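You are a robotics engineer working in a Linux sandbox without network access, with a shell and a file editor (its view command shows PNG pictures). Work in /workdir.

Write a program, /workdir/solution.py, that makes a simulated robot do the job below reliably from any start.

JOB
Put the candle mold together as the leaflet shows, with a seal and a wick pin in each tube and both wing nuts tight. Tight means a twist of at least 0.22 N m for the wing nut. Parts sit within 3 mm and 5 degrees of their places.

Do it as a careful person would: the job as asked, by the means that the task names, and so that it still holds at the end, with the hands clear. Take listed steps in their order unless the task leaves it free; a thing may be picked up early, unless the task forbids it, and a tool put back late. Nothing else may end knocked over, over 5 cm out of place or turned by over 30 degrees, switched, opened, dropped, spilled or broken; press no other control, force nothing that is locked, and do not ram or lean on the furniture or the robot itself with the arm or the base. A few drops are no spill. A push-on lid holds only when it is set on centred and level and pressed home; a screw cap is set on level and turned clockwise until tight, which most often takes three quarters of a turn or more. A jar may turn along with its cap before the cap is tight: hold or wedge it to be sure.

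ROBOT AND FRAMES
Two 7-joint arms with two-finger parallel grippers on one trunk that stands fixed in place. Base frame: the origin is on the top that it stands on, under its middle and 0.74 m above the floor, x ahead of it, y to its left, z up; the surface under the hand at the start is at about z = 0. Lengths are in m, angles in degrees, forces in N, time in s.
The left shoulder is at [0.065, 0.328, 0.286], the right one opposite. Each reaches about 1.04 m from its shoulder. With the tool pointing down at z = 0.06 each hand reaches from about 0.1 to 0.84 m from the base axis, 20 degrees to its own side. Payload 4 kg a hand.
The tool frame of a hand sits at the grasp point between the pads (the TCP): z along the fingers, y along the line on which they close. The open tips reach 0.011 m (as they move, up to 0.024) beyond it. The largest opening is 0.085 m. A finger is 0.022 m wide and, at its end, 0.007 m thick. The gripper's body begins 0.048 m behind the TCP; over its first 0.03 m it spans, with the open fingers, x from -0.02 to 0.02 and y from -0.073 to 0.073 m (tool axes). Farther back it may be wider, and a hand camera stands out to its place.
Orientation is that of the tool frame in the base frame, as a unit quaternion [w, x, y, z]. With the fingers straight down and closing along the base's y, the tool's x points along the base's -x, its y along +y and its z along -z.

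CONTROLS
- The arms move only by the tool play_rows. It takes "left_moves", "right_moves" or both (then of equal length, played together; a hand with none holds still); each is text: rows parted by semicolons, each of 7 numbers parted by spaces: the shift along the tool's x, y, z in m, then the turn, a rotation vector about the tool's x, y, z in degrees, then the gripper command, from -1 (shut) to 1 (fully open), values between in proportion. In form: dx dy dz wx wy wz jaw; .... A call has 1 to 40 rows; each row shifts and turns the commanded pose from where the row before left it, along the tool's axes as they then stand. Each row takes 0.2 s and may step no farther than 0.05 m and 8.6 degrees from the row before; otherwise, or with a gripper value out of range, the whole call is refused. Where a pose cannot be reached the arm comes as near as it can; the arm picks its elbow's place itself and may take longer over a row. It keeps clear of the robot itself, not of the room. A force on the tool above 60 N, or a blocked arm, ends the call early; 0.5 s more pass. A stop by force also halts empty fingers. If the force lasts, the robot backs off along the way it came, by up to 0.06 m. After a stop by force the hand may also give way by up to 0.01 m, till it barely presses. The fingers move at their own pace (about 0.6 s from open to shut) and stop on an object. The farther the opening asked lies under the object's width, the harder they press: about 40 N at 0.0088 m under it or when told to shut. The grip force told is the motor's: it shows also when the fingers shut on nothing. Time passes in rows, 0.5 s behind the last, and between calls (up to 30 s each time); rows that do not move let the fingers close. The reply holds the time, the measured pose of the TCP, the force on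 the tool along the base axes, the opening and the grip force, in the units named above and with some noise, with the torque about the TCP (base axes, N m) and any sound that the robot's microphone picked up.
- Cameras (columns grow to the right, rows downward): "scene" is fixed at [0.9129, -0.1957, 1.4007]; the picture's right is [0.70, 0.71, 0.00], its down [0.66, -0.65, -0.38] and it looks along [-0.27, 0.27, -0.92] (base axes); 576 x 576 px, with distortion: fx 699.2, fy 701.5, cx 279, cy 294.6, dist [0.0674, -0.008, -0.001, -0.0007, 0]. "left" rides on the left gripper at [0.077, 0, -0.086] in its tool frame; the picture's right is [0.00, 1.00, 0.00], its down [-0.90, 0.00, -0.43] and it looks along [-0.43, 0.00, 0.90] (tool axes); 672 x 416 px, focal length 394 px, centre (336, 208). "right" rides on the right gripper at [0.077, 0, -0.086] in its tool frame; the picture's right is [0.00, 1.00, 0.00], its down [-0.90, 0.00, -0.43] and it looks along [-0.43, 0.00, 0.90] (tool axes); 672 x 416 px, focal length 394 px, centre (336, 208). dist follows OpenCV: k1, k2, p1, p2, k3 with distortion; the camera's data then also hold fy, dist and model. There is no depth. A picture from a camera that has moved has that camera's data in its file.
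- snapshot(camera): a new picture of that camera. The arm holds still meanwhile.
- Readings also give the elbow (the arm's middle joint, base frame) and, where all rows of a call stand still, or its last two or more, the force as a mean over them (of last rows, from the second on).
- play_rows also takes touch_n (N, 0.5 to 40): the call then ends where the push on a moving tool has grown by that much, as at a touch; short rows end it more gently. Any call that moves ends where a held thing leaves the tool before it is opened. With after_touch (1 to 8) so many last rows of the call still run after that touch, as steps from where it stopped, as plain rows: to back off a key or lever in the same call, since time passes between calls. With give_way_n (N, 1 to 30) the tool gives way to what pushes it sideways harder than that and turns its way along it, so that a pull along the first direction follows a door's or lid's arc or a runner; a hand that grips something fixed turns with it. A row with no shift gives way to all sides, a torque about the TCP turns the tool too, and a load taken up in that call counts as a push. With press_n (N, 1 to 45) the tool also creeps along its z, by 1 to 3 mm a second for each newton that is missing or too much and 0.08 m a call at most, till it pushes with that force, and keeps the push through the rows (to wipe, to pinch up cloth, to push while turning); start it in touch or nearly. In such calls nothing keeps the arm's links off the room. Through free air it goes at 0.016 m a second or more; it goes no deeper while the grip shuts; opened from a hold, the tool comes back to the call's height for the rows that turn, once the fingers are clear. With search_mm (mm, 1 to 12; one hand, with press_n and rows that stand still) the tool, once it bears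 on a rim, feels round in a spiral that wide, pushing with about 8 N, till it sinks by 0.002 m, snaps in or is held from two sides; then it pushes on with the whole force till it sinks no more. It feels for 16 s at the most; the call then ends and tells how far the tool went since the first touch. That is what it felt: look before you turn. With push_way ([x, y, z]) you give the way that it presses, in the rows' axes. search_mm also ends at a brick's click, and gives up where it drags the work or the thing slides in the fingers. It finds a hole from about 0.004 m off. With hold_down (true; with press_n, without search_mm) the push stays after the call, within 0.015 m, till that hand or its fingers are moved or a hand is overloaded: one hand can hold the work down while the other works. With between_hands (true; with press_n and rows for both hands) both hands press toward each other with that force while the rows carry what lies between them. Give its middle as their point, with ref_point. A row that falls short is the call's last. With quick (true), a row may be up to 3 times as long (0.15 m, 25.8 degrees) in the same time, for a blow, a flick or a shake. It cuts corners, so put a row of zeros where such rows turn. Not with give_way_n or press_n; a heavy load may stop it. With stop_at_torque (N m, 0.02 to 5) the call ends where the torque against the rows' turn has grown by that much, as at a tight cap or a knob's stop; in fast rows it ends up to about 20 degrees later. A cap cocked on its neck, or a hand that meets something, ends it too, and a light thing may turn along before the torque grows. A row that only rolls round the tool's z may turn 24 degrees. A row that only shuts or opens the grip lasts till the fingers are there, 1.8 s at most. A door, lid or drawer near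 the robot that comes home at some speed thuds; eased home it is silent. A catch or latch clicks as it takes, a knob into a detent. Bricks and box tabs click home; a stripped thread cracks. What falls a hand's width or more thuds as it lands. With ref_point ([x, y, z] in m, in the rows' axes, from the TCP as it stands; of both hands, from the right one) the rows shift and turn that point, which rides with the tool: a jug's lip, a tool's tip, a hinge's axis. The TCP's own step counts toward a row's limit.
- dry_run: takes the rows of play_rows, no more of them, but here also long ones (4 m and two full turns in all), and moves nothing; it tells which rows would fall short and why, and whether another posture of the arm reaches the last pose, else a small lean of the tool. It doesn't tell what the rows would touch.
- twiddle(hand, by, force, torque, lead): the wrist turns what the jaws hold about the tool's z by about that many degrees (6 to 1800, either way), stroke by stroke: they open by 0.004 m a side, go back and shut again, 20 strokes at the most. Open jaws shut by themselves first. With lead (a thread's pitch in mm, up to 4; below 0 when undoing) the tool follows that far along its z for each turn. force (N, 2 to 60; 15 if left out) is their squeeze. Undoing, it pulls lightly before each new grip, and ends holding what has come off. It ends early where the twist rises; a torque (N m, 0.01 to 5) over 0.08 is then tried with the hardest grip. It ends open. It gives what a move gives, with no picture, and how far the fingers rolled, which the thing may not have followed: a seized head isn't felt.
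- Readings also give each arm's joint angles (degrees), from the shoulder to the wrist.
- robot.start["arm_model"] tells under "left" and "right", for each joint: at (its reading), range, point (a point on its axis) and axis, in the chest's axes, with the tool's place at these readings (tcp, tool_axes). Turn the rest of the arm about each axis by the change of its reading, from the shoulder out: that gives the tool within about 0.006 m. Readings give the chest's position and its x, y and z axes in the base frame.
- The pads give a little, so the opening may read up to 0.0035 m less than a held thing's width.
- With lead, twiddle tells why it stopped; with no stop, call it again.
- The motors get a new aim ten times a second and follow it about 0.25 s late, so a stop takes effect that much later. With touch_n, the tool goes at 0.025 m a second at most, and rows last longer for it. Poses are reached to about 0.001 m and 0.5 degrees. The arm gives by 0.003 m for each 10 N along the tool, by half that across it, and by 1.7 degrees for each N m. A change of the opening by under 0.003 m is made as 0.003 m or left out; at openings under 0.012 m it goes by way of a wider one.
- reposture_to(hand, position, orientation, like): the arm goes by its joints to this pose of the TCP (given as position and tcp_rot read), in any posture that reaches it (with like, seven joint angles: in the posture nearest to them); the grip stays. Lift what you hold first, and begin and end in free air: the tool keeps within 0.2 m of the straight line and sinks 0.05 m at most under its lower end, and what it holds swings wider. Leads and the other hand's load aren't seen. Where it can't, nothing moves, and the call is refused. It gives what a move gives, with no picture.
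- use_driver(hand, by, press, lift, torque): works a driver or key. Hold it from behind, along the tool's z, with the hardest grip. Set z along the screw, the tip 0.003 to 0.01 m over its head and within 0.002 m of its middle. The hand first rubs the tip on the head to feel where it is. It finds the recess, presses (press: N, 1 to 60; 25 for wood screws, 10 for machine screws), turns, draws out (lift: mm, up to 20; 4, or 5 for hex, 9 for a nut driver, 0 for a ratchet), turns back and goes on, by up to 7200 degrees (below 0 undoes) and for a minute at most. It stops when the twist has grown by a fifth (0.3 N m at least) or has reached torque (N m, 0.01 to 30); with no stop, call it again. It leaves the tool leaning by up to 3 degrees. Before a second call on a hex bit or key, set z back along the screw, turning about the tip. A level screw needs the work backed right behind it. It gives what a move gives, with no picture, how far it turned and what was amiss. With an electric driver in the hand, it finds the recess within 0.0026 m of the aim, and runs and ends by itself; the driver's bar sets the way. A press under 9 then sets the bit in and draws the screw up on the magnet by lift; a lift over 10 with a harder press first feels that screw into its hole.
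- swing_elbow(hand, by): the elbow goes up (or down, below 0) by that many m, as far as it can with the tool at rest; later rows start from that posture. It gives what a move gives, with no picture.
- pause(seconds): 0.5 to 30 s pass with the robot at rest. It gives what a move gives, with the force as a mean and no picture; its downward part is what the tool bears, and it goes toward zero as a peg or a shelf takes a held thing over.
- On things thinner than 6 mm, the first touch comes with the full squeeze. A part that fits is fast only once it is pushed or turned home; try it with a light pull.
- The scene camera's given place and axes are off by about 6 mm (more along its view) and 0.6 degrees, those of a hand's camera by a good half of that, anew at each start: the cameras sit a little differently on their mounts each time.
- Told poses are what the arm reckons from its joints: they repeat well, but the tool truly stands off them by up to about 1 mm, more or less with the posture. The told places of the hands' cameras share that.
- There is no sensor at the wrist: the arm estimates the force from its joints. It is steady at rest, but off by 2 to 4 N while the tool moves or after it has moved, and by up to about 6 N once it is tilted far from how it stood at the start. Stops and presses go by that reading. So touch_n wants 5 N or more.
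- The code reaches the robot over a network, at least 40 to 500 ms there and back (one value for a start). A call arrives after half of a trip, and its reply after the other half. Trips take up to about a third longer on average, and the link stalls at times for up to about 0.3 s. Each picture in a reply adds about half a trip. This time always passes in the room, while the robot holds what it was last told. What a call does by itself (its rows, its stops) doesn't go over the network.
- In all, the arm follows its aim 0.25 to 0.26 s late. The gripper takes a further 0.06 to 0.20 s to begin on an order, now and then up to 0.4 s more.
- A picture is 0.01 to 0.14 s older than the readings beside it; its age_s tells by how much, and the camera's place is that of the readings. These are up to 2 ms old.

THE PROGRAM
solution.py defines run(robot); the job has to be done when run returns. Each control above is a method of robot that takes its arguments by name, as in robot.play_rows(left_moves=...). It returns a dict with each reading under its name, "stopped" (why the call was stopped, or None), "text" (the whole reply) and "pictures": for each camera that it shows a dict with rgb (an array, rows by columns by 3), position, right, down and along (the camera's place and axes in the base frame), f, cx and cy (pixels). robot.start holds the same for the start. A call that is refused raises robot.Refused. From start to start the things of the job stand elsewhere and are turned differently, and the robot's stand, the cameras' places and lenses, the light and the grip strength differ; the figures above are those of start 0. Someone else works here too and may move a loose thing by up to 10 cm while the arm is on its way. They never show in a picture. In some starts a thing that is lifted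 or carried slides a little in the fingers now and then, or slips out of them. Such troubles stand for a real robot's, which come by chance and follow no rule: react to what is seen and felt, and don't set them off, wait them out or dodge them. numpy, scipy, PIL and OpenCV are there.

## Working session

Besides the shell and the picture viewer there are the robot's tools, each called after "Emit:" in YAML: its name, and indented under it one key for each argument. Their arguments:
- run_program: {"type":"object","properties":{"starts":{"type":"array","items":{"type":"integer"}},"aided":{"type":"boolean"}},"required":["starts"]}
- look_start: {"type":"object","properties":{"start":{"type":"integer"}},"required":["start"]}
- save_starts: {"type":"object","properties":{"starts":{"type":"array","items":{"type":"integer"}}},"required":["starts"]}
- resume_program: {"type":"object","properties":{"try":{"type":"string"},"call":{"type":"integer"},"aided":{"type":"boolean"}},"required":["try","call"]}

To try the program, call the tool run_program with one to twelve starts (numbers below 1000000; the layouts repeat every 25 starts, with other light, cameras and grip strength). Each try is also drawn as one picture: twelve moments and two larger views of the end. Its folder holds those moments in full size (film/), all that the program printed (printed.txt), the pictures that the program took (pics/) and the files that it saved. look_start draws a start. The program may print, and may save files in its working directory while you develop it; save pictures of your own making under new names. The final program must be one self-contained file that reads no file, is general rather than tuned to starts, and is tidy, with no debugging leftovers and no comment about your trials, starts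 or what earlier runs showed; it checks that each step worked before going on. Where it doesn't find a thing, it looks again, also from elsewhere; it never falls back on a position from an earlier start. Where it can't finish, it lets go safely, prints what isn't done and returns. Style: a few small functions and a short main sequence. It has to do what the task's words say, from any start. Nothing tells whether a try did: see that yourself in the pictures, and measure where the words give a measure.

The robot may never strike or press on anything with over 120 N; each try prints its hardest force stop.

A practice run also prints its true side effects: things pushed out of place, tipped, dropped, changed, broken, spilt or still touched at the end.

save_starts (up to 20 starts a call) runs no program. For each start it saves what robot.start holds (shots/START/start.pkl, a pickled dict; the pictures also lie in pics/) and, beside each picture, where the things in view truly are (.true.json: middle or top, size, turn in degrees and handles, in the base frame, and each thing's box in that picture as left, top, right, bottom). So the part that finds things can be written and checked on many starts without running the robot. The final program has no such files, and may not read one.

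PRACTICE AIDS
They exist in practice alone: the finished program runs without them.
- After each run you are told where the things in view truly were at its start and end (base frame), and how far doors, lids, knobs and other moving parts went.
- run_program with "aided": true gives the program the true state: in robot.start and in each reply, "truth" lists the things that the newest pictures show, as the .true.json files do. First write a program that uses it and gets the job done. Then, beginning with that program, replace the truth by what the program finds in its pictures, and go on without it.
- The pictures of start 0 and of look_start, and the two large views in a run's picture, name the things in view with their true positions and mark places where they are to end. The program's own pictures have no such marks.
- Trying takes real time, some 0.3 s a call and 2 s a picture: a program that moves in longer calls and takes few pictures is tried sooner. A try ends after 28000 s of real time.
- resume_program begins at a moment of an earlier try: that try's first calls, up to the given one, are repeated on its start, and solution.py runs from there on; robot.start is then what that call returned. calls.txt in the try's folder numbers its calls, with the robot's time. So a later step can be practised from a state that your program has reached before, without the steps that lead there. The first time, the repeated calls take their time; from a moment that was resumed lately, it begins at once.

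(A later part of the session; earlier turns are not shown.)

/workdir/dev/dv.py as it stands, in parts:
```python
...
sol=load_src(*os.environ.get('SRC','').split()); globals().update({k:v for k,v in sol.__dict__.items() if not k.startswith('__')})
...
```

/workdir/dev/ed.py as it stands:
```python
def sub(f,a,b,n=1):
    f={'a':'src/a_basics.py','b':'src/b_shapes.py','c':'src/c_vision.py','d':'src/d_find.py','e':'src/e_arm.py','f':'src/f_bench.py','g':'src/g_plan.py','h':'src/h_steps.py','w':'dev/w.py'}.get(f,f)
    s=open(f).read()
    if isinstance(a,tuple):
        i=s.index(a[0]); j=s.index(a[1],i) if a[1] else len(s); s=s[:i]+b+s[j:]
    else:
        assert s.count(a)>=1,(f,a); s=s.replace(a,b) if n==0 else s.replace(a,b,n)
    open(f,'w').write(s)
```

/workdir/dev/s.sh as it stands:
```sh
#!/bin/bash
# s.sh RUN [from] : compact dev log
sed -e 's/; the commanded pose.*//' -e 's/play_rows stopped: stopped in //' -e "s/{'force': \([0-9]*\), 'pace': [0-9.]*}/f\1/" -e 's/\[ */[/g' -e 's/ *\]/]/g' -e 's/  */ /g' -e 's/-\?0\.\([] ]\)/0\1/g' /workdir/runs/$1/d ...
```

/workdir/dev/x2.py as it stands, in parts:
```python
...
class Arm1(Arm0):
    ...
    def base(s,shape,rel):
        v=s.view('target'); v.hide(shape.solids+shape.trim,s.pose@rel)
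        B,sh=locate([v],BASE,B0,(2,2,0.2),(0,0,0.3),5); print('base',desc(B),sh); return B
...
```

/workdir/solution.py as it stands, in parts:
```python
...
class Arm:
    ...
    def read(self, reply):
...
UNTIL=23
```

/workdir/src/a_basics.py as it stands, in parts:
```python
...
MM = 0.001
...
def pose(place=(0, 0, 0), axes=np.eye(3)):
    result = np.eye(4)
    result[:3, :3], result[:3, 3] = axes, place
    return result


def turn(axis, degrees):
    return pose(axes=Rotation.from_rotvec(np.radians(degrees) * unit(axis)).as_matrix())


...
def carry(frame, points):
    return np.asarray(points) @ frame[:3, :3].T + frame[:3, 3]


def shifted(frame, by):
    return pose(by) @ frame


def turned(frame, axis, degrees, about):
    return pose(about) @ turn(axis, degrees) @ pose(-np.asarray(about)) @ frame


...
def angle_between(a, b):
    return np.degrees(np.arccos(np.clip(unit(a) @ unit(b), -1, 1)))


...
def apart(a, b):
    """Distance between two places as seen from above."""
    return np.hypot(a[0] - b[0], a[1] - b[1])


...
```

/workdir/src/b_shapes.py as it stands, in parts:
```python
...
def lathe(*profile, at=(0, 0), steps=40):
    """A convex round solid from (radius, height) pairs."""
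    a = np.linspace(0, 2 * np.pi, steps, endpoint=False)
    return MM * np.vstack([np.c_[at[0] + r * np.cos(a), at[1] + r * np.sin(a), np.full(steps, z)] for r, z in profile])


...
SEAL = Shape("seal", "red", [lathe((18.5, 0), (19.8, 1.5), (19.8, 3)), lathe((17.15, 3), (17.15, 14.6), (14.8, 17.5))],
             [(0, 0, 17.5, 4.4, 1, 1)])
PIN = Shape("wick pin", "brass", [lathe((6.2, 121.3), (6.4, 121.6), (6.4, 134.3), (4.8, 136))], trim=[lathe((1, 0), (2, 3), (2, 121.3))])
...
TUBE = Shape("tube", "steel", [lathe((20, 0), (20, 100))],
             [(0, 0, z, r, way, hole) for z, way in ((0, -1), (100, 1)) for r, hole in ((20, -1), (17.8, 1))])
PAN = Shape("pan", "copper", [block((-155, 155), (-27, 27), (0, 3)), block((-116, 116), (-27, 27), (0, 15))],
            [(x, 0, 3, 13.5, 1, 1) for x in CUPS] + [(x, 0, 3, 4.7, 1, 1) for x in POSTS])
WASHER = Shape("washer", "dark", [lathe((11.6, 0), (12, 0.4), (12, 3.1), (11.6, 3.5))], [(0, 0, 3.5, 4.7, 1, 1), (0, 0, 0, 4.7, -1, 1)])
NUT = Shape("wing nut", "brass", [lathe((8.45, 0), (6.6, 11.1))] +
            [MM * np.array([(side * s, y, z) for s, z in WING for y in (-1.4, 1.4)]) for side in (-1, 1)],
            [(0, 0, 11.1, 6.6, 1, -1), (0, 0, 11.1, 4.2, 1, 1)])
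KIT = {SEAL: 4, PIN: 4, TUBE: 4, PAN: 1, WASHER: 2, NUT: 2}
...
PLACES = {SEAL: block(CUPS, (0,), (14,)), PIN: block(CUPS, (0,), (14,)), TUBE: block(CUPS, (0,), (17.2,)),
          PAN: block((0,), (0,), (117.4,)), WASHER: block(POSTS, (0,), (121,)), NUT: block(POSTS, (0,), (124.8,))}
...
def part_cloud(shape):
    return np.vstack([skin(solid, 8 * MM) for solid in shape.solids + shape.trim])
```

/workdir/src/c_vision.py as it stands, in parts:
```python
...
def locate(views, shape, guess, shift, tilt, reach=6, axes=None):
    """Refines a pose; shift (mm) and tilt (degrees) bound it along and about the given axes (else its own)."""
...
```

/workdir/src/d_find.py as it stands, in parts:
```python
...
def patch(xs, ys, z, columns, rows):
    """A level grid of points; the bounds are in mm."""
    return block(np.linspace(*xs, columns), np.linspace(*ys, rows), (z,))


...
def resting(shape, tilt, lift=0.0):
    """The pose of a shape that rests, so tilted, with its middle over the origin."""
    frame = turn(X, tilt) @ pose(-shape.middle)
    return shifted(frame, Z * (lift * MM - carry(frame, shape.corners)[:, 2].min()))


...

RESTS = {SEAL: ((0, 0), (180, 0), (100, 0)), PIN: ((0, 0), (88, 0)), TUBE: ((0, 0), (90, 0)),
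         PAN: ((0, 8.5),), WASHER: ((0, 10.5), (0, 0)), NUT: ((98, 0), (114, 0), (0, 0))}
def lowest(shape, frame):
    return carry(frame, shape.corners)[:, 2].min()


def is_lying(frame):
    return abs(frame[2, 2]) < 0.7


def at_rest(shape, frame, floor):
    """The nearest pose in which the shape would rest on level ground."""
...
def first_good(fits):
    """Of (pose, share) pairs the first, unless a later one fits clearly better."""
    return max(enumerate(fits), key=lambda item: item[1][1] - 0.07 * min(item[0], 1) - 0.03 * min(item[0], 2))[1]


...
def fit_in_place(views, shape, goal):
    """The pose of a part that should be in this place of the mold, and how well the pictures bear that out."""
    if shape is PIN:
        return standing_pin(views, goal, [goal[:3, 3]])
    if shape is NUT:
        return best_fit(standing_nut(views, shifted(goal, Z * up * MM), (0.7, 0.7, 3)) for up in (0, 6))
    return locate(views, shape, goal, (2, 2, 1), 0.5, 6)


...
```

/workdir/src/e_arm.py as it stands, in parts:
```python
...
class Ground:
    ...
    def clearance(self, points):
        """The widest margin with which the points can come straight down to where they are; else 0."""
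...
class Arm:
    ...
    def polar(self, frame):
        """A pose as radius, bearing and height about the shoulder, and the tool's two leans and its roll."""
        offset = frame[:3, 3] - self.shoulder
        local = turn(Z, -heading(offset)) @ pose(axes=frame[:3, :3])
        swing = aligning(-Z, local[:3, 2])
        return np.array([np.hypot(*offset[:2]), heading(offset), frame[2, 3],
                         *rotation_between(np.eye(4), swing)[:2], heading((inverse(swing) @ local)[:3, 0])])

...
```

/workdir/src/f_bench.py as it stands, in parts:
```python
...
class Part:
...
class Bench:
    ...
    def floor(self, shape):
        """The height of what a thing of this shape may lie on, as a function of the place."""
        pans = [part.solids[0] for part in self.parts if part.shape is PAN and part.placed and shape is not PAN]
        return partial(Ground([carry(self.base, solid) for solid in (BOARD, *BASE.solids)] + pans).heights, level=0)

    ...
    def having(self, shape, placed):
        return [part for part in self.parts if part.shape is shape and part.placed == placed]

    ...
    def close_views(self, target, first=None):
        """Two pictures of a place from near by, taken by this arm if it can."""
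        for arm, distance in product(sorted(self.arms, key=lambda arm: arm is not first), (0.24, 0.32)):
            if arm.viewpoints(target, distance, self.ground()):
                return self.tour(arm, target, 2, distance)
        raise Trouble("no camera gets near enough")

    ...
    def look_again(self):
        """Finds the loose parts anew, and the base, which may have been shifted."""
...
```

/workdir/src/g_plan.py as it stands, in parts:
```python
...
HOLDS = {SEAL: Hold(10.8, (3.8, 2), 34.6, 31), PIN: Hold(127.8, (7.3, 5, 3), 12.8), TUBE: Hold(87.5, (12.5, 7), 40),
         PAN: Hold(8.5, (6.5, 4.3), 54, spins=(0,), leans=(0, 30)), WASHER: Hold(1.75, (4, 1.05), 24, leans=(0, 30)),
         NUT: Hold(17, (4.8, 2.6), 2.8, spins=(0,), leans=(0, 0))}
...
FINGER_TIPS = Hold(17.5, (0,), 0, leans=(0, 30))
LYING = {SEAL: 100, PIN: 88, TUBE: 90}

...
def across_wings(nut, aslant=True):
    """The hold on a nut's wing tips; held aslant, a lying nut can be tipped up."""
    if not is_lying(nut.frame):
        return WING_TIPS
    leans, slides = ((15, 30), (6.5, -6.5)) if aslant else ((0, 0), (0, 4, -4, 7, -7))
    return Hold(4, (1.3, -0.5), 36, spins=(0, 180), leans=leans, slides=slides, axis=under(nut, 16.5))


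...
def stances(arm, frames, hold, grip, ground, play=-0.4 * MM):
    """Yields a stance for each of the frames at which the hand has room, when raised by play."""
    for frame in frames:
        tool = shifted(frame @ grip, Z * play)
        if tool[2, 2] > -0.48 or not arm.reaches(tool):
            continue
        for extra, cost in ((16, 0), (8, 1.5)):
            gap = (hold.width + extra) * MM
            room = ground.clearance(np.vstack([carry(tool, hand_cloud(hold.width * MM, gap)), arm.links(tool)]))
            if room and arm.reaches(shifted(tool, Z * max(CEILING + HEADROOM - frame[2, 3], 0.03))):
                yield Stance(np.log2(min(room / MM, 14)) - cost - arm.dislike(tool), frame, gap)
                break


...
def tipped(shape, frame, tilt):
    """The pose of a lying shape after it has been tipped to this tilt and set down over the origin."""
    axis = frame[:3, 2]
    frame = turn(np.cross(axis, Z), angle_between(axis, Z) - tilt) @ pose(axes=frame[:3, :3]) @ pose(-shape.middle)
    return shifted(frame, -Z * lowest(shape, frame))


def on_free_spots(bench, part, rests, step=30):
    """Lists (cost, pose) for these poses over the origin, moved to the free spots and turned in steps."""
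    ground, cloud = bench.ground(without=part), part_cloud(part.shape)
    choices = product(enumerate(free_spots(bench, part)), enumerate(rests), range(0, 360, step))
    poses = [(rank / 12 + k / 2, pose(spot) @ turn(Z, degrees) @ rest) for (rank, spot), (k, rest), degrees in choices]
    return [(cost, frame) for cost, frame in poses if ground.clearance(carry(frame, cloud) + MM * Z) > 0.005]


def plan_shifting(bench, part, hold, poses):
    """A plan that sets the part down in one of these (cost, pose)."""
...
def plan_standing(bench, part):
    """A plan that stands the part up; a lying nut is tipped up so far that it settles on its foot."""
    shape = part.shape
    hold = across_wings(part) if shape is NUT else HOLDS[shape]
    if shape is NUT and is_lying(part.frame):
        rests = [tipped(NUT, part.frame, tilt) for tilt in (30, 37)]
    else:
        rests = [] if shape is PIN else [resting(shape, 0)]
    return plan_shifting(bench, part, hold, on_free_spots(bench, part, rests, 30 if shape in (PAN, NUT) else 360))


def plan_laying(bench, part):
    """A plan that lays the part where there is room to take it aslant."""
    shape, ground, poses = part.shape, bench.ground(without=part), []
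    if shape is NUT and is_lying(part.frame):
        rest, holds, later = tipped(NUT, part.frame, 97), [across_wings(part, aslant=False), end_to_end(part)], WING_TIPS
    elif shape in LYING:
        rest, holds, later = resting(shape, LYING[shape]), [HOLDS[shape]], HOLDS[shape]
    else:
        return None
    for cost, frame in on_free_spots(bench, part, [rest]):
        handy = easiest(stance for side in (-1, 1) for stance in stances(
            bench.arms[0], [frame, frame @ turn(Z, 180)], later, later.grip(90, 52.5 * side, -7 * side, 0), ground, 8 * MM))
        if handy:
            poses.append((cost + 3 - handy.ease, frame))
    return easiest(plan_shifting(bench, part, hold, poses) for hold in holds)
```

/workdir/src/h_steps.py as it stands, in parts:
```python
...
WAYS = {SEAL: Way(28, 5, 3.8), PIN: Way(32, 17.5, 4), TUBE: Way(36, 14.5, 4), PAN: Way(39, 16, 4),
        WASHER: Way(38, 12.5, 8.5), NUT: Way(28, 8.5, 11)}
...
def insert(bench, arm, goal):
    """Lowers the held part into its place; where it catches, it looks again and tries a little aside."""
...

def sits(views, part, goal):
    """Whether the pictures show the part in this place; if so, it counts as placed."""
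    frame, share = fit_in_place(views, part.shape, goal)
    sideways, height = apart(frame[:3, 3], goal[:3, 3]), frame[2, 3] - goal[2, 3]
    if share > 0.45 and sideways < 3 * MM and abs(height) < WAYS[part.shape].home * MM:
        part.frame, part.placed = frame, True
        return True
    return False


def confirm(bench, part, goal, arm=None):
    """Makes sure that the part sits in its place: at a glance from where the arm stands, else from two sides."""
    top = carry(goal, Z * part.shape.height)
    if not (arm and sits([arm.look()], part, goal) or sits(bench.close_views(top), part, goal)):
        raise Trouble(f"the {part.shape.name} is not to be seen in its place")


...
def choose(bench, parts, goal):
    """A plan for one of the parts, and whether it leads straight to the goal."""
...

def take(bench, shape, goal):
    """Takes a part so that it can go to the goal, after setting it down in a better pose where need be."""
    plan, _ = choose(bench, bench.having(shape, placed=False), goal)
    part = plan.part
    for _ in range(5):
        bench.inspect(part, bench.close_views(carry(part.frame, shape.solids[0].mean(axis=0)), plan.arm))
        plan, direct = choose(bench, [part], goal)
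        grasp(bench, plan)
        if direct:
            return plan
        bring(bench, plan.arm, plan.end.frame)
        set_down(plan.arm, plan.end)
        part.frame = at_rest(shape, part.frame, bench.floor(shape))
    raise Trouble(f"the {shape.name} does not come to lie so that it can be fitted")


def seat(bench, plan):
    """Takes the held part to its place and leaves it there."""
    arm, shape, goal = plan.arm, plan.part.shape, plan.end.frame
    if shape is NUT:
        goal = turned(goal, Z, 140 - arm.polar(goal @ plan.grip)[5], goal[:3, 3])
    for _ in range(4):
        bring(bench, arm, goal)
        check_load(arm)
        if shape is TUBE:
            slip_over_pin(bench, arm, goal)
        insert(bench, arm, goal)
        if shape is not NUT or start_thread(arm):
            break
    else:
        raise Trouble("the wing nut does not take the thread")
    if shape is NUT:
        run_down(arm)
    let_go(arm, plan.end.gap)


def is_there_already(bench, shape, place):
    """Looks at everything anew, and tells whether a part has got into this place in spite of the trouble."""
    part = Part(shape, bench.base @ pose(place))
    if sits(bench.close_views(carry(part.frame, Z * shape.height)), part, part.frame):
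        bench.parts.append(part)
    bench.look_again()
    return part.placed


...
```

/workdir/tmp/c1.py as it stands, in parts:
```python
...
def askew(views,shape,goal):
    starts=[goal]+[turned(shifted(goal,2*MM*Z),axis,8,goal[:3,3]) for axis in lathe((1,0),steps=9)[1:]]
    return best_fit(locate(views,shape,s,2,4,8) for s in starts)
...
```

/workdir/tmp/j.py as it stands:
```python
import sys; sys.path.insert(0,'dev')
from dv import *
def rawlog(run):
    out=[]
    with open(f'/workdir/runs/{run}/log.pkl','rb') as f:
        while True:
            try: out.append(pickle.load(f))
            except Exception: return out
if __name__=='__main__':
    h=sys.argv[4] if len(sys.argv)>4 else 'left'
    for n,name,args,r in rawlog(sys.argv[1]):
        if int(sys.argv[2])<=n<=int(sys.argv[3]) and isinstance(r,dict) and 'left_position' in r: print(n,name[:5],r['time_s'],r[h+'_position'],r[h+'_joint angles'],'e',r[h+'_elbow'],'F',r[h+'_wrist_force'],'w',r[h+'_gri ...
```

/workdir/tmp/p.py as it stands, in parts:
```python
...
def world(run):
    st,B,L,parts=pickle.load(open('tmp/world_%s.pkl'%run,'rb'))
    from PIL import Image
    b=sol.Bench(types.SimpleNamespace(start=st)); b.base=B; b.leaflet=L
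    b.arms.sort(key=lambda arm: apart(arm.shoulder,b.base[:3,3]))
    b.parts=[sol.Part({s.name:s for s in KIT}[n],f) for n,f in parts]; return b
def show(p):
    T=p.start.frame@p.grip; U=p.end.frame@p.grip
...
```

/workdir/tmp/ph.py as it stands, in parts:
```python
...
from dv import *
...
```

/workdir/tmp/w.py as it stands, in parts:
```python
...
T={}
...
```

```bash
cd /workdir && PYTHONPATH=dev python - <<'EOF'
from ed import sub
sub('d','''    return locate(views, shape, goal, (2, 2, 1), 0.5, 6)
''','''    fits = [locate(views, shape, goal, (2, 2, 1), 0.5, 6)]
    if fits[0][1] < 0.5 and len(views) > 1:
        fits += [locate(views, shape, turned(shifted(goal, 2 * MM * Z), axis, 8, goal[:3, 3]), 2, 4, 8)
                 for axis in lathe((1, 0), steps=8)]
    return first_good(fits)
''')
sub('h',('def sits(views','def confirm'),'''def is_home(shape, frame, goal):
    return (apart(frame[:3, 3], goal[:3, 3]) < 3 * MM and abs(frame[2, 3] - goal[2, 3]) < WAYS[shape].home * MM
            and (shape is PIN or angle_between(frame[:3, 2], Z) < 5))


def sits(views, part, goal):
    """Whether the pictures show the part in this place; if so, it counts as placed."""
    frame, share = fit_in_place(views, part.shape, goal)
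    if share > 0.45 and is_home(part.shape, frame, goal):
        part.frame, part.placed = frame, True
        return True
    return False


''')
sub('h',('def is_there_already','    seat(bench, plan)'),'''def take_stock(bench, shape, place):
    """Looks at everything anew; a part that has got to this place counts as placed unless it sits askew."""
    goal = bench.base @ pose(place)
    frame, share = fit_in_place(bench.close_views(carry(goal, Z * shape.height)), shape, goal)
    part = Part(shape, frame, placed=True)
    bench.parts = [other for other in bench.parts if other.placed] + [part] * int(share > 0.5)
    bench.look_again()
    part.frame, part.placed = frame, is_home(shape, frame, bench.base @ pose(place))
    return part.placed and part in bench.parts


def install(bench, shape, place):
    """Brings one part of this shape to a place in the mold; one that lies on that place goes first."""
    if bench.in_doubt and take_stock(bench, shape, place):
        return
    goal, loose = bench.base @ pose(place), bench.having(shape, placed=False)
    plan = take(bench, [part for part in loose if apart(part.middle, goal[:3, 3]) < 0.025] or loose, goal)
''')
sub('h','def take(bench, shape, goal):\n    """Takes a part so','def take(bench, parts, goal):\n    """Takes one of the parts so')
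sub('h','''    plan, _ = choose(bench, bench.having(shape, placed=False), goal)
    part = plan.part
''','''    plan, _ = choose(bench, parts, goal)
    part, shape = plan.part, plan.part.shape
''')
sub('g','LYING = {SEAL: 100, PIN: 88, TUBE: 90}','STANDING = {SEAL: (0, 40, 60), PIN: (), TUBE: (0,), PAN: (0,), WASHER: (0,), NUT: (0,)}\nLYING = {PIN: 88, TUBE: 90}')
sub('g',('    """A plan that stands the part up','def plan_laying'),'''    """A plan that stands the part up, or tips it up so far that it settles on its foot."""
    shape = part.shape
    hold = across_wings(part) if shape is NUT else HOLDS[shape]
    if shape is NUT and is_lying(part.frame):
        rests = [tipped(NUT, part.frame, tilt) for tilt in (30, 37)]
    else:
        rests = [resting(shape, tilt) for tilt in STANDING[shape] if tilt < angle_between(part.frame[:3, 2], Z) + 1]
    step = 360 if len(rests) == 1 and shape not in (PAN, NUT) else 30
    return plan_shifting(bench, part, hold, on_free_spots(bench, part, rests, step))


''')
sub('g','tool[2, 2] > -0.48','tool[2, 2] > -0.36')
EOF
cat > tmp/p3.py <<'EOF'
import sys; sys.path.insert(0,'tmp')
from p import *
def f(a):
    shape,xy,tilt=a; shape={s.name:s for s in KIT}[shape]
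    b=world('017_start15'); b.parts=[p for p in b.parts if apart(p.middle,xy)>.07]
    z=float(b.floor(shape)(np.array([*xy,0])))
    part=sol.Part(shape,pose([*xy,z])@resting(shape,tilt)); b.parts.append(part); t0=time.time()
    try: p,direct=sol.choose(b,[part],b.base@pose(PLACES[shape][0])); t=str(direct)+' to %.0f '%angle_between(p.end.frame[:3,2],Z)+show(p)+' %s %s'%(np.round(p.arm.polar(p.start.frame@p.grip)[3:]),np.round(p.arm.polar(p.end.frame@p.grip)[3:]))
    except Trouble as e: t='NONE'
    return shape.name,xy,tilt,t,round(time.time()-t0)
with Pool(2) as P:
    for r in P.map(f,[('seal',xy,t) for xy,t in (((.713,.104),103),((.626,.393),180),((.361,-.118),180),((.649,.139),180),((.732,.15),180),((.115,-.219),180),((.805,.185),180),((.242,-.077),180))],1): print(*r)
EOF
time python tmp/p3.py
```

```text
seal (0.713, 0.104) 103 True to 0 s4/d3.8 r e-0.5 (2.6/16 2.8/16) a45 lean 58>45 [ 49. -31.  58.] [ 36.  27. -53.] 1
seal (0.626, 0.393) 180 NONE 18
seal (0.361, -0.118) 180 NONE 32
seal (0.649, 0.139) 180 False to 60 s-7/d3.8 r e-9.2 (0.5/16 1.4/16) a112 lean 68>53 [ 62. -26.  68.] [ 28.  45. -32.] 30
seal (0.732, 0.15) 180 NONE 12
seal (0.115, -0.219) 180 NONE 14
seal (0.805, 0.185) 180 NONE 16
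seal (0.242, -0.077) 180 NONE 28
real	1m27.162s
user	2m31.870s
sys	0m0.123s
```

```bash
cd /workdir && python tmp/j.py 028_start40 185 186 left; PYTHONPATH=dev python - <<'EOF'
from ed import sub
sub('g','tool[2, 2] > -0.36','tool[2, 2] > -0.48')
sub('g','''def plan_laying(bench, part):
    """A plan that lays the part where there is room to take it aslant."""
    shape, ground, poses = part.shape, bench.ground(without=part), []
''','''def against_board(bench, seal):
    """Lists (cost, pose) for a seal on its side, where the board's edge keeps it from falling on its top."""
    ground, cloud = bench.ground(without=seal), part_cloud(SEAL)
    poses = [bench.base @ pose(spot) @ turn(Z, 180 * (spot[1] < 0)) @ resting(SEAL, 103)
             for spot in patch((-360, 360), (-179, 119), -9, 25, 2)]
    return [(0, frame) for frame in poses if ground.clearance(carry(frame, cloud) + 10 * MM * Z) > 0.01]


def plan_laying(bench, part):
    """A plan that lays the part where there is room to take it aslant."""
    shape, ground, poses = part.shape, bench.ground(without=part), []
    if shape is SEAL:
        return plan_shifting(bench, part, HOLDS[SEAL], against_board(bench, part))
''')
sub('d','(180, 0), (100, 0))','(180, 0), (104, 0))')
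EOF
cat > tmp/p3.py <<'EOF'
import sys; sys.path.insert(0,'tmp')
from p import *
def f(a):
    shape,xy,tilt=a; shape={s.name:s for s in KIT}[shape]
    b=world('017_start15'); b.parts=[p for p in b.parts if apart(p.middle,xy)>.07]
    z=float(b.floor(shape)(np.array([*xy,0])))
    part=sol.Part(shape,pose([*xy,z])@resting(shape,tilt)); b.parts.append(part); t=''
    for k in range(3):
        t0=time.time()
        try: p,direct=sol.choose(b,[part],b.base@pose(PLACES[shape][0])); t+='\n   '+str(direct)+' to %.0f '%angle_between(p.end.frame[:3,2],Z)+show(p)+' %s %s %.0fs'%(np.round(p.arm.polar(p.start.frame@p.grip)[3:]),np.round(p.arm.polar(p.end.frame@p.grip)[3:]),time.time()-t0)
        except Trouble as e: t+=' NONE'; break
        if direct: break
        F=p.end.frame
        part.frame=turned(F,np.cross(Z,F[:3,2]),14,carry(F,shape.middle)*(1,1,0)) if F[2,2]<0 else at_rest(shape,F,b.floor(shape))
    return shape.name,xy,tilt,t
with Pool(2) as P:
    for r in P.map(f,[('seal',xy,t) for xy,t in (((.626,.393),180),((.361,-.118),180),((.649,.139),180),((.732,.15),180),((.115,-.219),180),((.805,.185),180),((.242,-.077),180))],1): print(*r)
EOF
time python tmp/p3.py
```

```text
185 play_ 382.8 [0.7074, 0.1129, 0.0358] [9.6, 55.3, 0.4, 78.7, -41.4, 32.3, 71.0] e [0.402, 0.2779, 0.526] F [1.3, -1.7, 0.9] w 0.0505
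186 play_ 384.3 [0.7074, 0.1129, 0.0363] [9.6, 55.2, 0.4, 78.7, -41.4, 32.3, 71.0] e [0.402, 0.2779, 0.526] F [1.3, -1.6, 1.2] w 0.0389
seal (0.626, 0.393) 180 
   False to 103 s-7/d3.8 r e-8.4 (1.2/16 3.0/16) a135 lean 45>32 [  6. -45.   8.] [ 27.  18. -57.] 20s
   False to 60 s0/d3.8 l e-1.9 (3.5/16 1.6/16) a105 lean 12>47 [  5. -11.  25.] [-46.  13.  57.] 7s
   False to 40 s-0/d3.8 l e0.3 (3.0/16 2.3/16) a75 lean 29>35 [ 24. -16.  57.] [-24.  25.  44.] 5s
seal (0.361, -0.118) 180 
   False to 103 s-7/d3.8 l e-5.5 (2.6/16 2.0/16) a128 lean 52>24 [-48. -22. -65.] [-21. -13. 121.] 34s
   False to 40 s-4/d3.8 l e-1.7 (2.6/16 2.1/16) a82 lean 35>44 [ 29.  19. 124.] [-43.  11.  62.] 11s
   True to 0 s0/d3.8 l e6.5 (3.7/16 3.4/16) a7 lean 8>7 [ 1.  7. -4.] [-6.  4. 59.] 0s
seal (0.649, 0.139) 180 
   False to 103 s-7/d3.8 l e-5.5 (2.6/16 2.0/16) a128 lean 52>24 [ 47. -23.  64.] [-21. -13. 121.] 36s
   False to 40 s-4/d3.8 l e-1.7 (2.6/16 2.1/16) a82 lean 35>44 [ 29.  19. 124.] [-43.  11.  62.] 10s
   True to 0 s0/d3.8 l e6.5 (3.7/16 3.4/16) a7 lean 8>7 [ 1.  7. -4.] [-6.  4. 59.] 0s
seal (0.732, 0.15) 180  NONE
seal (0.115, -0.219) 180 
   False to 103 s4/d2.0 r e-9.5 (2.4/16 2.5/16) a150 lean 30>47 [  9.  29. -18.] [ 46.   9. 102.] 16s
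   False to 60 s-4/d3.8 l e-3.6 (2.7/16 1.6/16) a105 lean 12>47 [ -3. -12. -15.] [-45.  13.  57.] 11s
   False to 40 s-0/d3.8 l e0.3 (3.0/16 2.3/16) a75 lean 29>35 [ 24. -16.  57.] [-24.  25.  44.] 4s
seal (0.805, 0.185) 180 
   False to 103 s-7/d3.8 r e-8.0 (0.9/16 3.1/16) a128 lean 52>24 [-30. -43. -35.] [ 21.  13. -57.] 18s
   False to 60 s0/d3.8 l e-1.9 (3.5/16 1.6/16) a105 lean 12>47 [  5. -11.  25.] [-46.  13.  57.] 7s
   False to 40 s-0/d3.8 l e0.3 (3.0/16 2.3/16) a75 lean 29>35 [ 24. -16.  57.] [-24.  25.  44.] 4s
seal (0.242, -0.077) 180 
   False to 103 s7/d3.8 r e-7.9 (1.9/16 2.8/16) a135 lean 45>32 [ 42.  17. -68.] [ 31.   6. 101.] 30s
   False to 60 s-4/d3.8 l e-2.1 (3.4/16 1.9/16) a98 lean 19>38 [ -6. -19. -17.] [ 33.  18. -61.] 7s
   True to 0 s4/d3.8 l e0.9 (2.6/16 2.6/16) a52 lean 51>53 [-46. -23. -64.] [-45.  28.  58.] 0s
real	2m8.293s
user	3m55.997s
sys	0m0.180s
```

```bash
cd /workdir && PYTHONPATH=dev python - <<'EOF'
from ed import sub
sub('g','''        return max(self.width - (13 if self.rough else 4.5), 2) < opening / MM < self.width + (16 if self.rough else 3)''','''        under, over = (13, 16) if self.rough else (4.5, max(3, 0.18 * self.width))
        return max(self.width - under, 2) < opening / MM < self.width + over''')
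sub('g','under, over =','less, more =')
sub('g','self.width - under, 2) < opening / MM < self.width + over','self.width - less, 2) < opening / MM < self.width + more')
sub('g','''        return plan_shifting(bench, part, HOLDS[SEAL], against_board(bench, part))
''','''        return (plan_shifting(bench, part, HOLDS[SEAL], against_board(bench, part)) or
                plan_shifting(bench, part, HOLDS[SEAL], on_free_spots(bench, part, [resting(SEAL, 180)], 360)))
''')
sub('w',"b.in_doubt=False","b.in_doubt=DOUBT")
sub('w',"a.angles=d.get('angles',[0]*7); b.arms.append(a)","a.angles=d.get('angles',[0]*7); b.arms.append(a); DOUBT and a.read(robot.start)")
sub('w',"LIMIT=7; UNTIL=0","LIMIT=7; UNTIL=0; DOUBT=False")
EOF
cat > dev/mk.sh <<'EOF'
#!/bin/bash
# mk.sh [run call [later call]]: dev build, optionally resuming from a saved state
cd /workdir
cat src/*.py dev/h.py dev/w.py > solution.py
if [ -n "$1" ]; then echo "STATE=(${3:-$2},'$(base64 -w0 runs/$1/state_$2.pkl)')" >> solution.py; fi
if [ -n "$3" ]; then echo "DOUBT=True" >> solution.py; fi
python -m pyflakes solution.py 2>/dev/null | head; python -c "import ast;ast.parse(open('solution.py').read())"
EOF
bash dev/mk.sh 028_start40 176 349; echo "UNTIL=4; LIMIT=1" >> solution.py
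```

```text
(no output)
```

Emit:
resume_program:
  try: "028_start40"
  call: 349
  aided: true

```text
start 40: the program ran to its end; ended at 1105 s after 146 calls; force stops 0; side effects: none; picture: runs/030_start40/film.png
truly, at the start (base frame, m): mold tube middle [0.239, -0.048, 0.059], turned -89.0 degrees; rubber seal middle [0.064, -0.155, 0.009], turned -69.0 degrees; wick pin middle [0.289, -0.089, 0.077], turned 44.0 degrees; mold tube middle [0.171, -0.084, 0.059], turned 44.0 degrees; rubber seal middle [0.114, -0.219, 0.009], turned -15.0 degrees; wick pin middle [0.231, -0.147, 0.077], turned 44.0 degrees; mold tube middle [0.512, 0.306, 0.059], turned -179.0 degrees; rubber seal middle [0.732, 0.15, 0.013], turned 119.0 degrees; wick pin middle [0.599, 0.208, 0.077], turned 44.0 degrees; mold tube middle [0.492, 0.417, 0.019], turned 43.0 degrees; rubber seal middle [0.805, 0.185, 0.009], turned 139.0 degrees; wick pin middle [0.656, 0.262, 0.077], turned 44.0 degrees; pouring pan middle [0.503, 0.014, 0.025], turned -122.0 degrees; fiber washer middle [0.207, -0.216, 0.021], turned 44.0 degrees; fiber washer middle [0.728, 0.281, 0.021], turned 44.0 degrees; wing nut middle [0.286, -0.2, 0.015], turned 87.0 degrees
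truly, at the end (base frame, m): mold tube middle [0.239, -0.048, 0.059], turned -89.0 degrees; rubber seal middle [0.385, 0.077, 0.034], turned 74.0 degrees; wick pin middle [0.289, -0.089, 0.077], turned 44.0 degrees; mold tube middle [0.171, -0.084, 0.059], turned 44.0 degrees; rubber seal middle [0.342, 0.037, 0.032], turned -41.0 degrees; wick pin middle [0.231, -0.147, 0.077], turned 44.0 degrees; mold tube middle [0.512, 0.306, 0.059], turned -179.0 degrees; rubber seal middle [0.469, 0.158, 0.032], turned -72.0 degrees; wick pin middle [0.599, 0.208, 0.077], turned 44.0 degrees; mold tube middle [0.492, 0.417, 0.019], turned 43.0 degrees; rubber seal middle [0.427, 0.118, 0.032], turned 169.0 degrees; wick pin middle [0.656, 0.262, 0.077], turned 44.0 degrees; pouring pan middle [0.503, 0.014, 0.025], turned -122.0 degrees; fiber washer middle [0.207, -0.216, 0.021], turned 44.0 degrees; fiber washer middle [0.728, 0.281, 0.021], turned 44.0 degrees; wing nut middle [0.286, -0.2, 0.015], turned 87.0 degrees
Trying again: no loose part of this kind is in sight and within reach.
Not finished: UNTIL. Not fitted: 4 x wick pin. Not fitted: 4 x tube. Not fitted: 1 x pan. Not fitted: 2 x washer. Not fitted: 2 x wing nut.
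```

```bash
cd /workdir; bash dev/s.sh 030_start40 | cut -c1-150 | head -60
```

```text
#349 758s ===== 4 install seal
#354 766s fit_in_place seal n2 0.12 d [-0.3 -1.1 0] err [40.9 38.6 -0.4] tilt 0.0/1
#382 807s recognise 14 views: seal 1 wick pin 4 tube 4 pan 1 washer 2 wing nut 2
#382 807s look_again 0.78 d [0.4 0.2 0] r [0 0 0]
#382 807s choose s-7/d3.8 seal DOWN103 l e-5.5 (2.6/16 2.0/16) a128 lean 53>24 roll 64>121 at [0.651 0.137 0.018]
#386 842s inspect n2 [0.97, 0.97] 0.98 moved d [-0.2 -0.3 0] r [0 0 0.6] err [0.5 -0.2 -0.4] tilt 180.0/180
#393 885s inspect n1 [0.94] 0.99 moved d [0 -0.8 0] r [0 0 2.7] err [0.5 -1. -0.4] tilt 180.0/180
#396 891s feel f6 above 5.6 xy [0 0.1] F [-0.1 0.6 1.7] touch
#398 893s grasp width 36.0 tool err d [-0.4 -0.2 -1.4] r [-0.5 0.3 -0.2]
#405 911s feel f6 above 1.6 xy [-0.2 -0.1] F [2.2 -0.9 2.7] 
#407 914s set_down 
#412 922s inspect n2 [0.9, 0.91] 0.98 moved d [2.4 1.7 0] r [0 -1.1 -1.1] err [0.2 -0.2 0.1] tilt 104.0/103
#412 922s choose s-4/d3.8 seal DOWN40 l e0.0 (2.6/16 2.8/16) a68 lean 37>30 roll 122>-0 at [0.586 0.434 0.018]
#418 941s inspect n1 [0.92] 0.88 moved d [-0.1 -0.1 0] r [0 -0.5 0.6] err [0 -0.3 0.1] tilt 104.0/103
#420 945s grasp width 38.3 tool err d [0 0.7 -0.5] r [-0.2 -0.1 0.1]
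#426 964s feel f6 above 1.3 xy [0.4 -0.1] F [-1.2 2.7 2.1] 
#428 967s set_down 
#432 974s inspect n2 [0.8, 0.92] 0.92 moved d [7.6 -4.2 5.9] r [62.4 160.4 9.9] err [-0.1 -1.4 -11.9] tilt 169.9/0
#432 974s choose TROUBLE no loose part of this kind is in sight and within reach
#432 974s install TROUBLE no loose part of this kind is in sight and within reach
#438 993s back_off 
#443 1001s fit_in_place seal n2 0.13 d [-0.6 -0.7 -0.4] err [41.1 39.1 -0.8] tilt 0.0/1
#472 1042s recognise 14 views: seal 1 wick pin 4 tube 4 pan 1 washer 2 wing nut 2
#472 1042s look_again 0.77 d [0 -0.2 0] r [0 0 0]
#472 1042s choose s0/d3.8 seal direct l e5.8 (2.8/16 3.5/16) a7 lean 7>7 roll 5>37 at [0.447 0.022 0.018]
#476 1065s inspect n2 [0.92, 0.94] 0.95 moved d [-0.1 0.1 0] r [0 0 0.7] err [0.2 -0.3 -0.4] tilt 0.0/0
#479 1075s inspect n1 [0.92] 0.91 moved d [-0.2 -0.1 0] r [0 0 -1.] err [0 -0.4 -0.4] tilt 0.0/0
#482 1080s grasp width 32.7 tool err d [0.1 -0.2 -0.1] r [0.2 0.3 0]
#485 1084s check_load [0.86, 0.85, 0.85] w 32.7 grip d [0.5 0.2 0.3] r [0.1 0 0] err [0 -0.2 -0.1] tilt 0.4/0
#487 1090s check_load [0.92, 0.92, 0.91] w 32.7 grip d [0.1 0 -0.3] r [0 0.1 0] err [-0.3 -0.7 0.6] tilt 0.3/0
#487 1090s offset_of_mold [-0.2 -0.1 0] 0.76
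#491 1097s feel f6 above 1.9 xy [0.6 0] F [1.4 0.1 1.4] touch
#494 1099s fit_in_place seal n1 0.69 d [0.1 -0.1 1.] err [-0.1 -0.4 0.6] tilt 0.5/0
#495 1105s END cpu 125
#495 1105s ===== end
```

```bash
cd /workdir && PYTHONPATH=dev python - <<'EOF'
from ed import sub
sub('d','''for degrees in (-16, 16)]
    return first_good(fits)''','''for degrees in (-16, 16)]
    return first_good([(frame, share * is_above(floor, shape, frame)) for frame, share in fits])''')
sub('d','''def is_lying(frame):''','''def is_above(floor, shape, frame):
    return lowest(shape, frame) > floor(carry(frame, shape.corners)).min() - 4 * MM


def is_lying(frame):''')
EOF
cat tmp/fin.py; python tmp/fin.py 028_start10 028_start21 026_start49 026_start33 026_start32 026_start27; bash dev/s.sh 028_start21 | awk '/===== 30 /,0' | cut -c1-120
```

```text
import sys; sys.path.insert(0,'dev'); sys.path.insert(0,'tmp')
from ph import *
for run in sys.argv[1:]:
    L=rawlog(run); st=pickle.load(open(sorted(glob.glob(f'runs/{run}/state_*.pkl'))[0],'rb')); B=st['base']; T=open(f'runs/{run}/dev.txt').read()
    import re; n0=int(re.search(r'#(\d+) \S+ ===== 30',T)[1]); out=run
    for c in CUPS:
        p=carry(B,[c*MM,0,0]); last=None; out+=' |'
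        for n,name,a,r in L:
            for t in things(r):
                if n>n0 and t['name']=='wick pin' and apart(t['centre'],p)<.012 and t['tilt']!=last: last=t['tilt']; out+=' %d(%.1f)'%(last,apart(t['centre'],p)*1000)
    print(out)
028_start10 | 4(3.0) 1(2.0) 2(1.2) | 4(4.5) 1(1.5) | 4(4.3) 1(2.2) | 4(4.3) 2(2.0)
028_start21 | 4(3.7) 1(2.3) | 4(3.2) 1(2.0) | 4(4.8) 2(1.5) | 4(3.5) 1(2.0)
026_start49 | 4(3.5) 1(2.0) | 4(4.0) 1(1.7) | 4(4.5) 1(0.5) | 4(3.8) 1(1.8) 2(2.7)
026_start33 | 4(2.3) 1(2.9) | 4(3.0) 1(2.1) | 4(2.7) 1(2.3) 2(2.8) | 4(3.4) 1(2.1)
026_start32 | 4(3.3) 2(2.2) | 4(3.0) 2(2.2) | 4(3.8) 2(3.0) | 4(3.6) 2(3.2) 3(2.8) 2(2.6) 3(1.9)
026_start27 | 4(3.3) 1(1.7) | 4(3.4) 1(1.2) | 4(3.4) 1(1.6) | 4(3.2) 1(1.8)
#1147 2481s ===== 30 straighten wick pin
#1151 2487s fit_in_place wick pin n2 0.52 d [0 0 0] err [-0.1 -0.2 -0.3] tilt 4.1/4
#1156 2496s fit_in_place wick pin n1 0.56 d [0 0 0] err [-0.5 0 -0.2] tilt 1.7/2
#1156 2496s ===== 31 straighten wick pin
#1162 2510s fit_in_place wick pin n2 0.60 d [0 0 0] err [-0.4 0.5 -0.3] tilt 3.5/4
#1167 2520s fit_in_place wick pin n1 0.58 d [0 0 0] err [-0.7 -0.4 -0.2] tilt 1.4/1
#1167 2520s ===== 32 straighten wick pin
#1171 2526s fit_in_place wick pin n2 0.59 d [0 0 0] err [-1.1 0.7 -0.3] tilt 3.5/4
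#1176 2535s fit_in_place wick pin n1 0.56 d [0 0 0] err [-0.1 0.5 -0.2] tilt 1.2/1
#1176 2535s ===== 33 straighten wick pin
#1180 2542s fit_in_place wick pin n2 0.66 d [0 0 0] err [-0.4 0.8 -0.3] tilt 3.5/4
#1185 2552s fit_in_place wick pin n1 0.52 d [0 0 0] err [-1.2 0.4 -0.2] tilt 1.1/1
#1186 2559s END cpu 139
#1186 2559s ===== end
```

```bash
cd /workdir && bash dev/mk.sh && echo "LIMIT=5" >> solution.py
```

```text
(no output)
```

Emit:
run_program:
  starts: [50,53,56,61]
  aided: true

```text
start 50: the program ran to its end; ended at 2173 s after 1027 calls; force stops 0; side effects: none; picture: runs/031_start50/film.png
truly, at the start (base frame, m): mold tube middle [0.356, 0.04, 0.059], turned 52.0 degrees; rubber seal middle [0.437, -0.082, 0.018], turned 9.0 degrees; wick pin middle [0.424, -0.01, 0.077], turned 52.0 degrees; mold tube middle [0.226, -0.064, 0.059], turned -116.0 degrees; rubber seal middle [0.328, -0.023, 0.018], turned -26.0 degrees; wick pin middle [0.376, -0.076, 0.077], turned 52.0 degrees; mold tube middle [0.742, 0.578, 0.05], turned 23.0 degrees; rubber seal middle [0.751, 0.129, 0.009], turned -163.0 degrees; wick pin middle [0.686, 0.33, 0.077], turned 52.0 degrees; mold tube middle [0.738, 0.474, 0.059], turned -59.0 degrees; rubber seal middle [0.614, 0.523, 0.014], turned 70.0 degrees; wick pin middle [0.734, 0.392, 0.077], turned 52.0 degrees; pouring pan middle [0.602, 0.122, 0.025], turned 52.0 degrees; fiber washer middle [0.362, -0.148, 0.021], turned 52.0 degrees; fiber washer middle [0.803, 0.422, 0.021], turned 52.0 degrees; wing nut middle [0.287, -0.194, 0.007], turned 175.0 degrees
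truly, at the end (base frame, m): mold tube middle [0.495, 0.168, 0.076], turned 98.0 degrees; wick pin middle [0.493, 0.17, 0.091], turned 67.0 degrees; mold tube middle [0.46, 0.123, 0.076], turned -40.0 degrees; wick pin middle [0.458, 0.125, 0.091], turned 81.0 degrees; mold tube middle [0.566, 0.26, 0.076], turned -177.0 degrees; wick pin middle [0.532, 0.215, 0.091], turned 39.0 degrees; mold tube middle [0.531, 0.214, 0.076], turned -147.0 degrees; wick pin middle [0.564, 0.261, 0.091], turned 38.0 degrees; pouring pan middle [0.513, 0.191, 0.134], turned 52.0 degrees; fiber washer middle [0.429, 0.082, 0.132], turned -4.0 degrees; fiber washer middle [0.597, 0.301, 0.132], turned 101.0 degrees; wing nut middle [0.429, 0.082, 0.145], turned 85.0 degrees; wing nut middle [0.596, 0.301, 0.145], turned -66.0 degrees
Trying again: the seal is not where it was.
Trying again: the left arm was stopped: stopped in row 5 (left hand): the held thing left the tool; the commanded pose is now the measured one.
The mold is together and both wing nuts are tight.

start 53: the program ran to its end; ended at 1925 s after 980 calls; force stops 0; side effects: none; picture: runs/031_start53/film.png
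truly, at the start (base frame, m): mold tube middle [0.386, -0.089, 0.059], turned 175.0 degrees; rubber seal middle [0.339, -0.204, 0.018], turned -79.0 degrees; wick pin middle [0.366, -0.033, 0.077], turned 47.0 degrees; mold tube middle [0.229, 0.014, 0.059], turned -45.0 degrees; rubber seal middle [0.208, -0.116, 0.018], turned 71.0 degrees; wick pin middle [0.311, -0.094, 0.077], turned 47.0 degrees; mold tube middle [0.616, -0.008, 0.05], turned 83.0 degrees; rubber seal middle [0.824, 0.226, 0.009], turned 143.0 degrees; wick pin middle [0.66, 0.28, 0.077], turned 47.0 degrees; mold tube middle [0.75, 0.303, 0.059], turned -171.0 degrees; rubber seal middle [0.714, 0.123, 0.009], turned 21.0 degrees; wick pin middle [0.713, 0.337, 0.077], turned 47.0 degrees; pouring pan middle [0.556, 0.081, 0.025], turned 47.0 degrees; fiber washer middle [0.291, -0.164, 0.021], turned 47.0 degrees; fiber washer middle [0.785, 0.36, 0.021], turned 47.0 degrees; wing nut middle [0.234, -0.214, 0.007], turned -55.0 degrees
truly, at the end (base frame, m): mold tube middle [0.494, 0.181, 0.076], turned -99.0 degrees; wick pin middle [0.493, 0.179, 0.091], turned 76.0 degrees; mold tube middle [0.454, 0.137, 0.076], turned 17.0 degrees; wick pin middle [0.412, 0.098, 0.091], turned 76.0 degrees; mold tube middle [0.414, 0.096, 0.076], turned 127.0 degrees; wick pin middle [0.452, 0.137, 0.091], turned 16.0 degrees; mold tube middle [0.534, 0.223, 0.076], turned -160.0 degrees; rubber seal middle [0.493, 0.181, 0.032], turned 79.0 degrees; wick pin middle [0.533, 0.22, 0.091], turned 31.0 degrees; pouring pan middle [0.474, 0.159, 0.134], turned 47.0 degrees; fiber washer middle [0.379, 0.059, 0.132], turned 155.0 degrees; fiber washer middle [0.568, 0.259, 0.132], turned 67.0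 degrees; wing nut middle [0.568, 0.26, 0.145], turned -73.0 degrees; wing nut middle [0.379, 0.059, 0.145], turned -105.0 degrees
Trying again: the left arm was stopped: stopped in row 5 (left hand): the held thing left the tool; the commanded pose is now the measured one.
Trying again: the wing nut is not where it was.
The mold is together and both wing nuts are tight.

start 56: the program ran to its end; ended at 2171 s after 976 calls; force stops 0; side effects: none; picture: runs/031_start56/film.png
truly, at the start (base frame, m): mold tube middle [0.161, -0.075, 0.059], turned -56.0 degrees; rubber seal middle [0.38, -0.122, 0.018], turned 39.0 degrees; wick pin middle [0.334, -0.062, 0.077], turned 39.0 degrees; mold tube middle [0.223, -0.016, 0.059], turned -132.0 degrees; rubber seal middle [0.318, -0.172, 0.018], turned 39.0 degrees; wick pin middle [0.272, -0.115, 0.077], turned 39.0 degrees; mold tube middle [0.894, 0.167, 0.02], turned 38.0 degrees; rubber seal middle [0.765, 0.203, 0.018], turned -100.0 degrees; wick pin middle [0.669, 0.208, 0.077], turned 39.0 degrees; mold tube middle [0.656, -0.032, 0.05], turned 100.0 degrees; rubber seal middle [0.566, -0.056, 0.009], turned 83.0 degrees; wick pin middle [0.729, 0.257, 0.077], turned 39.0 degrees; pouring pan middle [0.538, 0.025, 0.025], turned 39.0 degrees; fiber washer middle [0.242, -0.181, 0.021], turned 39.0 degrees; fiber washer middle [0.803, 0.27, 0.021], turned 39.0 degrees; wing nut middle [0.126, -0.136, 0.007], turned -142.0 degrees
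truly, at the end (base frame, m): mold tube middle [0.444, 0.095, 0.076], turned 7.0 degrees; wick pin middle [0.443, 0.097, 0.091], turned 54.0 degrees; mold tube middle [0.399, 0.059, 0.076], turned -159.0 degrees; wick pin middle [0.398, 0.06, 0.091], turned 68.0 degrees; mold tube middle [0.535, 0.168, 0.076], turned -169.0 degrees; wick pin middle [0.487, 0.133, 0.091], turned 25.0 degrees; mold tube middle [0.489, 0.131, 0.076], turned 30.0 degrees; wick pin middle [0.536, 0.17, 0.091], turned 24.0 degrees; pouring pan middle [0.467, 0.114, 0.134], turned 39.0 degrees; fiber washer middle [0.359, 0.027, 0.132], turned 145.0 degrees; fiber washer middle [0.574, 0.201, 0.132], turned 85.0 degrees; wing nut middle [0.574, 0.2, 0.145], turned -79.0 degrees; wing nut middle [0.359, 0.027, 0.145], turned -116.0 degrees
Trying again: no loose part of this kind is in sight and within reach.
The mold is together and both wing nuts are tight.

start 61: the program ran to its end; ended at 2372 s after 1190 calls; force stops 0; side effects: none; picture: runs/031_start61/film.png
truly, at the start (base frame, m): mold tube middle [0.206, -0.03, 0.059], turned 89.0 degrees; rubber seal middle [0.46, -0.06, 0.018], turned -136.0 degrees; wick pin middle [0.414, -0.007, 0.077], turned 49.0 degrees; mold tube middle [0.37, -0.273, 0.019], turned 174.0 degrees; rubber seal middle [0.417, -0.118, 0.018], turned 49.0 degrees; wick pin middle [0.362, -0.07, 0.077], turned 49.0 degrees; mold tube middle [0.717, 0.482, 0.059], turned 41.0 degrees; rubber seal middle [0.601, -0.058, 0.009], turned -59.0 degrees; wick pin middle [0.697, 0.316, 0.077], turned 49.0 degrees; mold tube middle [0.82, 0.485, 0.05], turned 99.0 degrees; rubber seal middle [0.929, 0.318, 0.009], turned -17.0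 degrees; wick pin middle [0.748, 0.375, 0.077], turned 49.0 degrees; pouring pan middle [0.6, 0.113, 0.025], turned 49.0 degrees; fiber washer middle [0.344, -0.141, 0.021], turned 49.0 degrees; fiber washer middle [0.819, 0.4, 0.021], turned 49.0 degrees; wing nut middle [0.269, -0.118, 0.015], turned 171.0 degrees
truly, at the end (base frame, m): mold tube middle [0.457, 0.123, 0.076], turned 147.0 degrees; rubber seal middle [0.457, 0.123, 0.032], turned -79.0 degrees; wick pin middle [0.458, 0.122, 0.091], turned 65.0 degrees; mold tube middle [0.571, 0.254, 0.076], turned 121.0 degrees; wick pin middle [0.496, 0.165, 0.091], turned 79.0 degrees; mold tube middle [0.495, 0.166, 0.076], turned 42.0 degrees; wick pin middle [0.534, 0.212, 0.091], turned 32.0 degrees; mold tube middle [0.533, 0.21, 0.076], turned 129.0 degrees; wick pin middle [0.572, 0.255, 0.091], turned 32.0 degrees; pouring pan middle [0.513, 0.189, 0.134], turned 49.0 degrees; fiber washer middle [0.604, 0.293, 0.132], turned 17.0 degrees; fiber washer middle [0.423, 0.085, 0.132], turned 70.0 degrees; wing nut middle [0.423, 0.085, 0.145], turned 98.0 degrees; wing nut middle [0.605, 0.292, 0.145], turned -79.0 degrees
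Trying again: the left arm was stopped: stopped in row 4 (left hand): the held thing left the tool; the commanded pose is now the measured one.
Trying again: the left arm was stopped: stopped in row 5 (left hand): the held thing left the tool; the commanded pose is now the measured one.
Trying again: the wing nut does not take the thread.
The mold is together and both wing nuts are tight.
```

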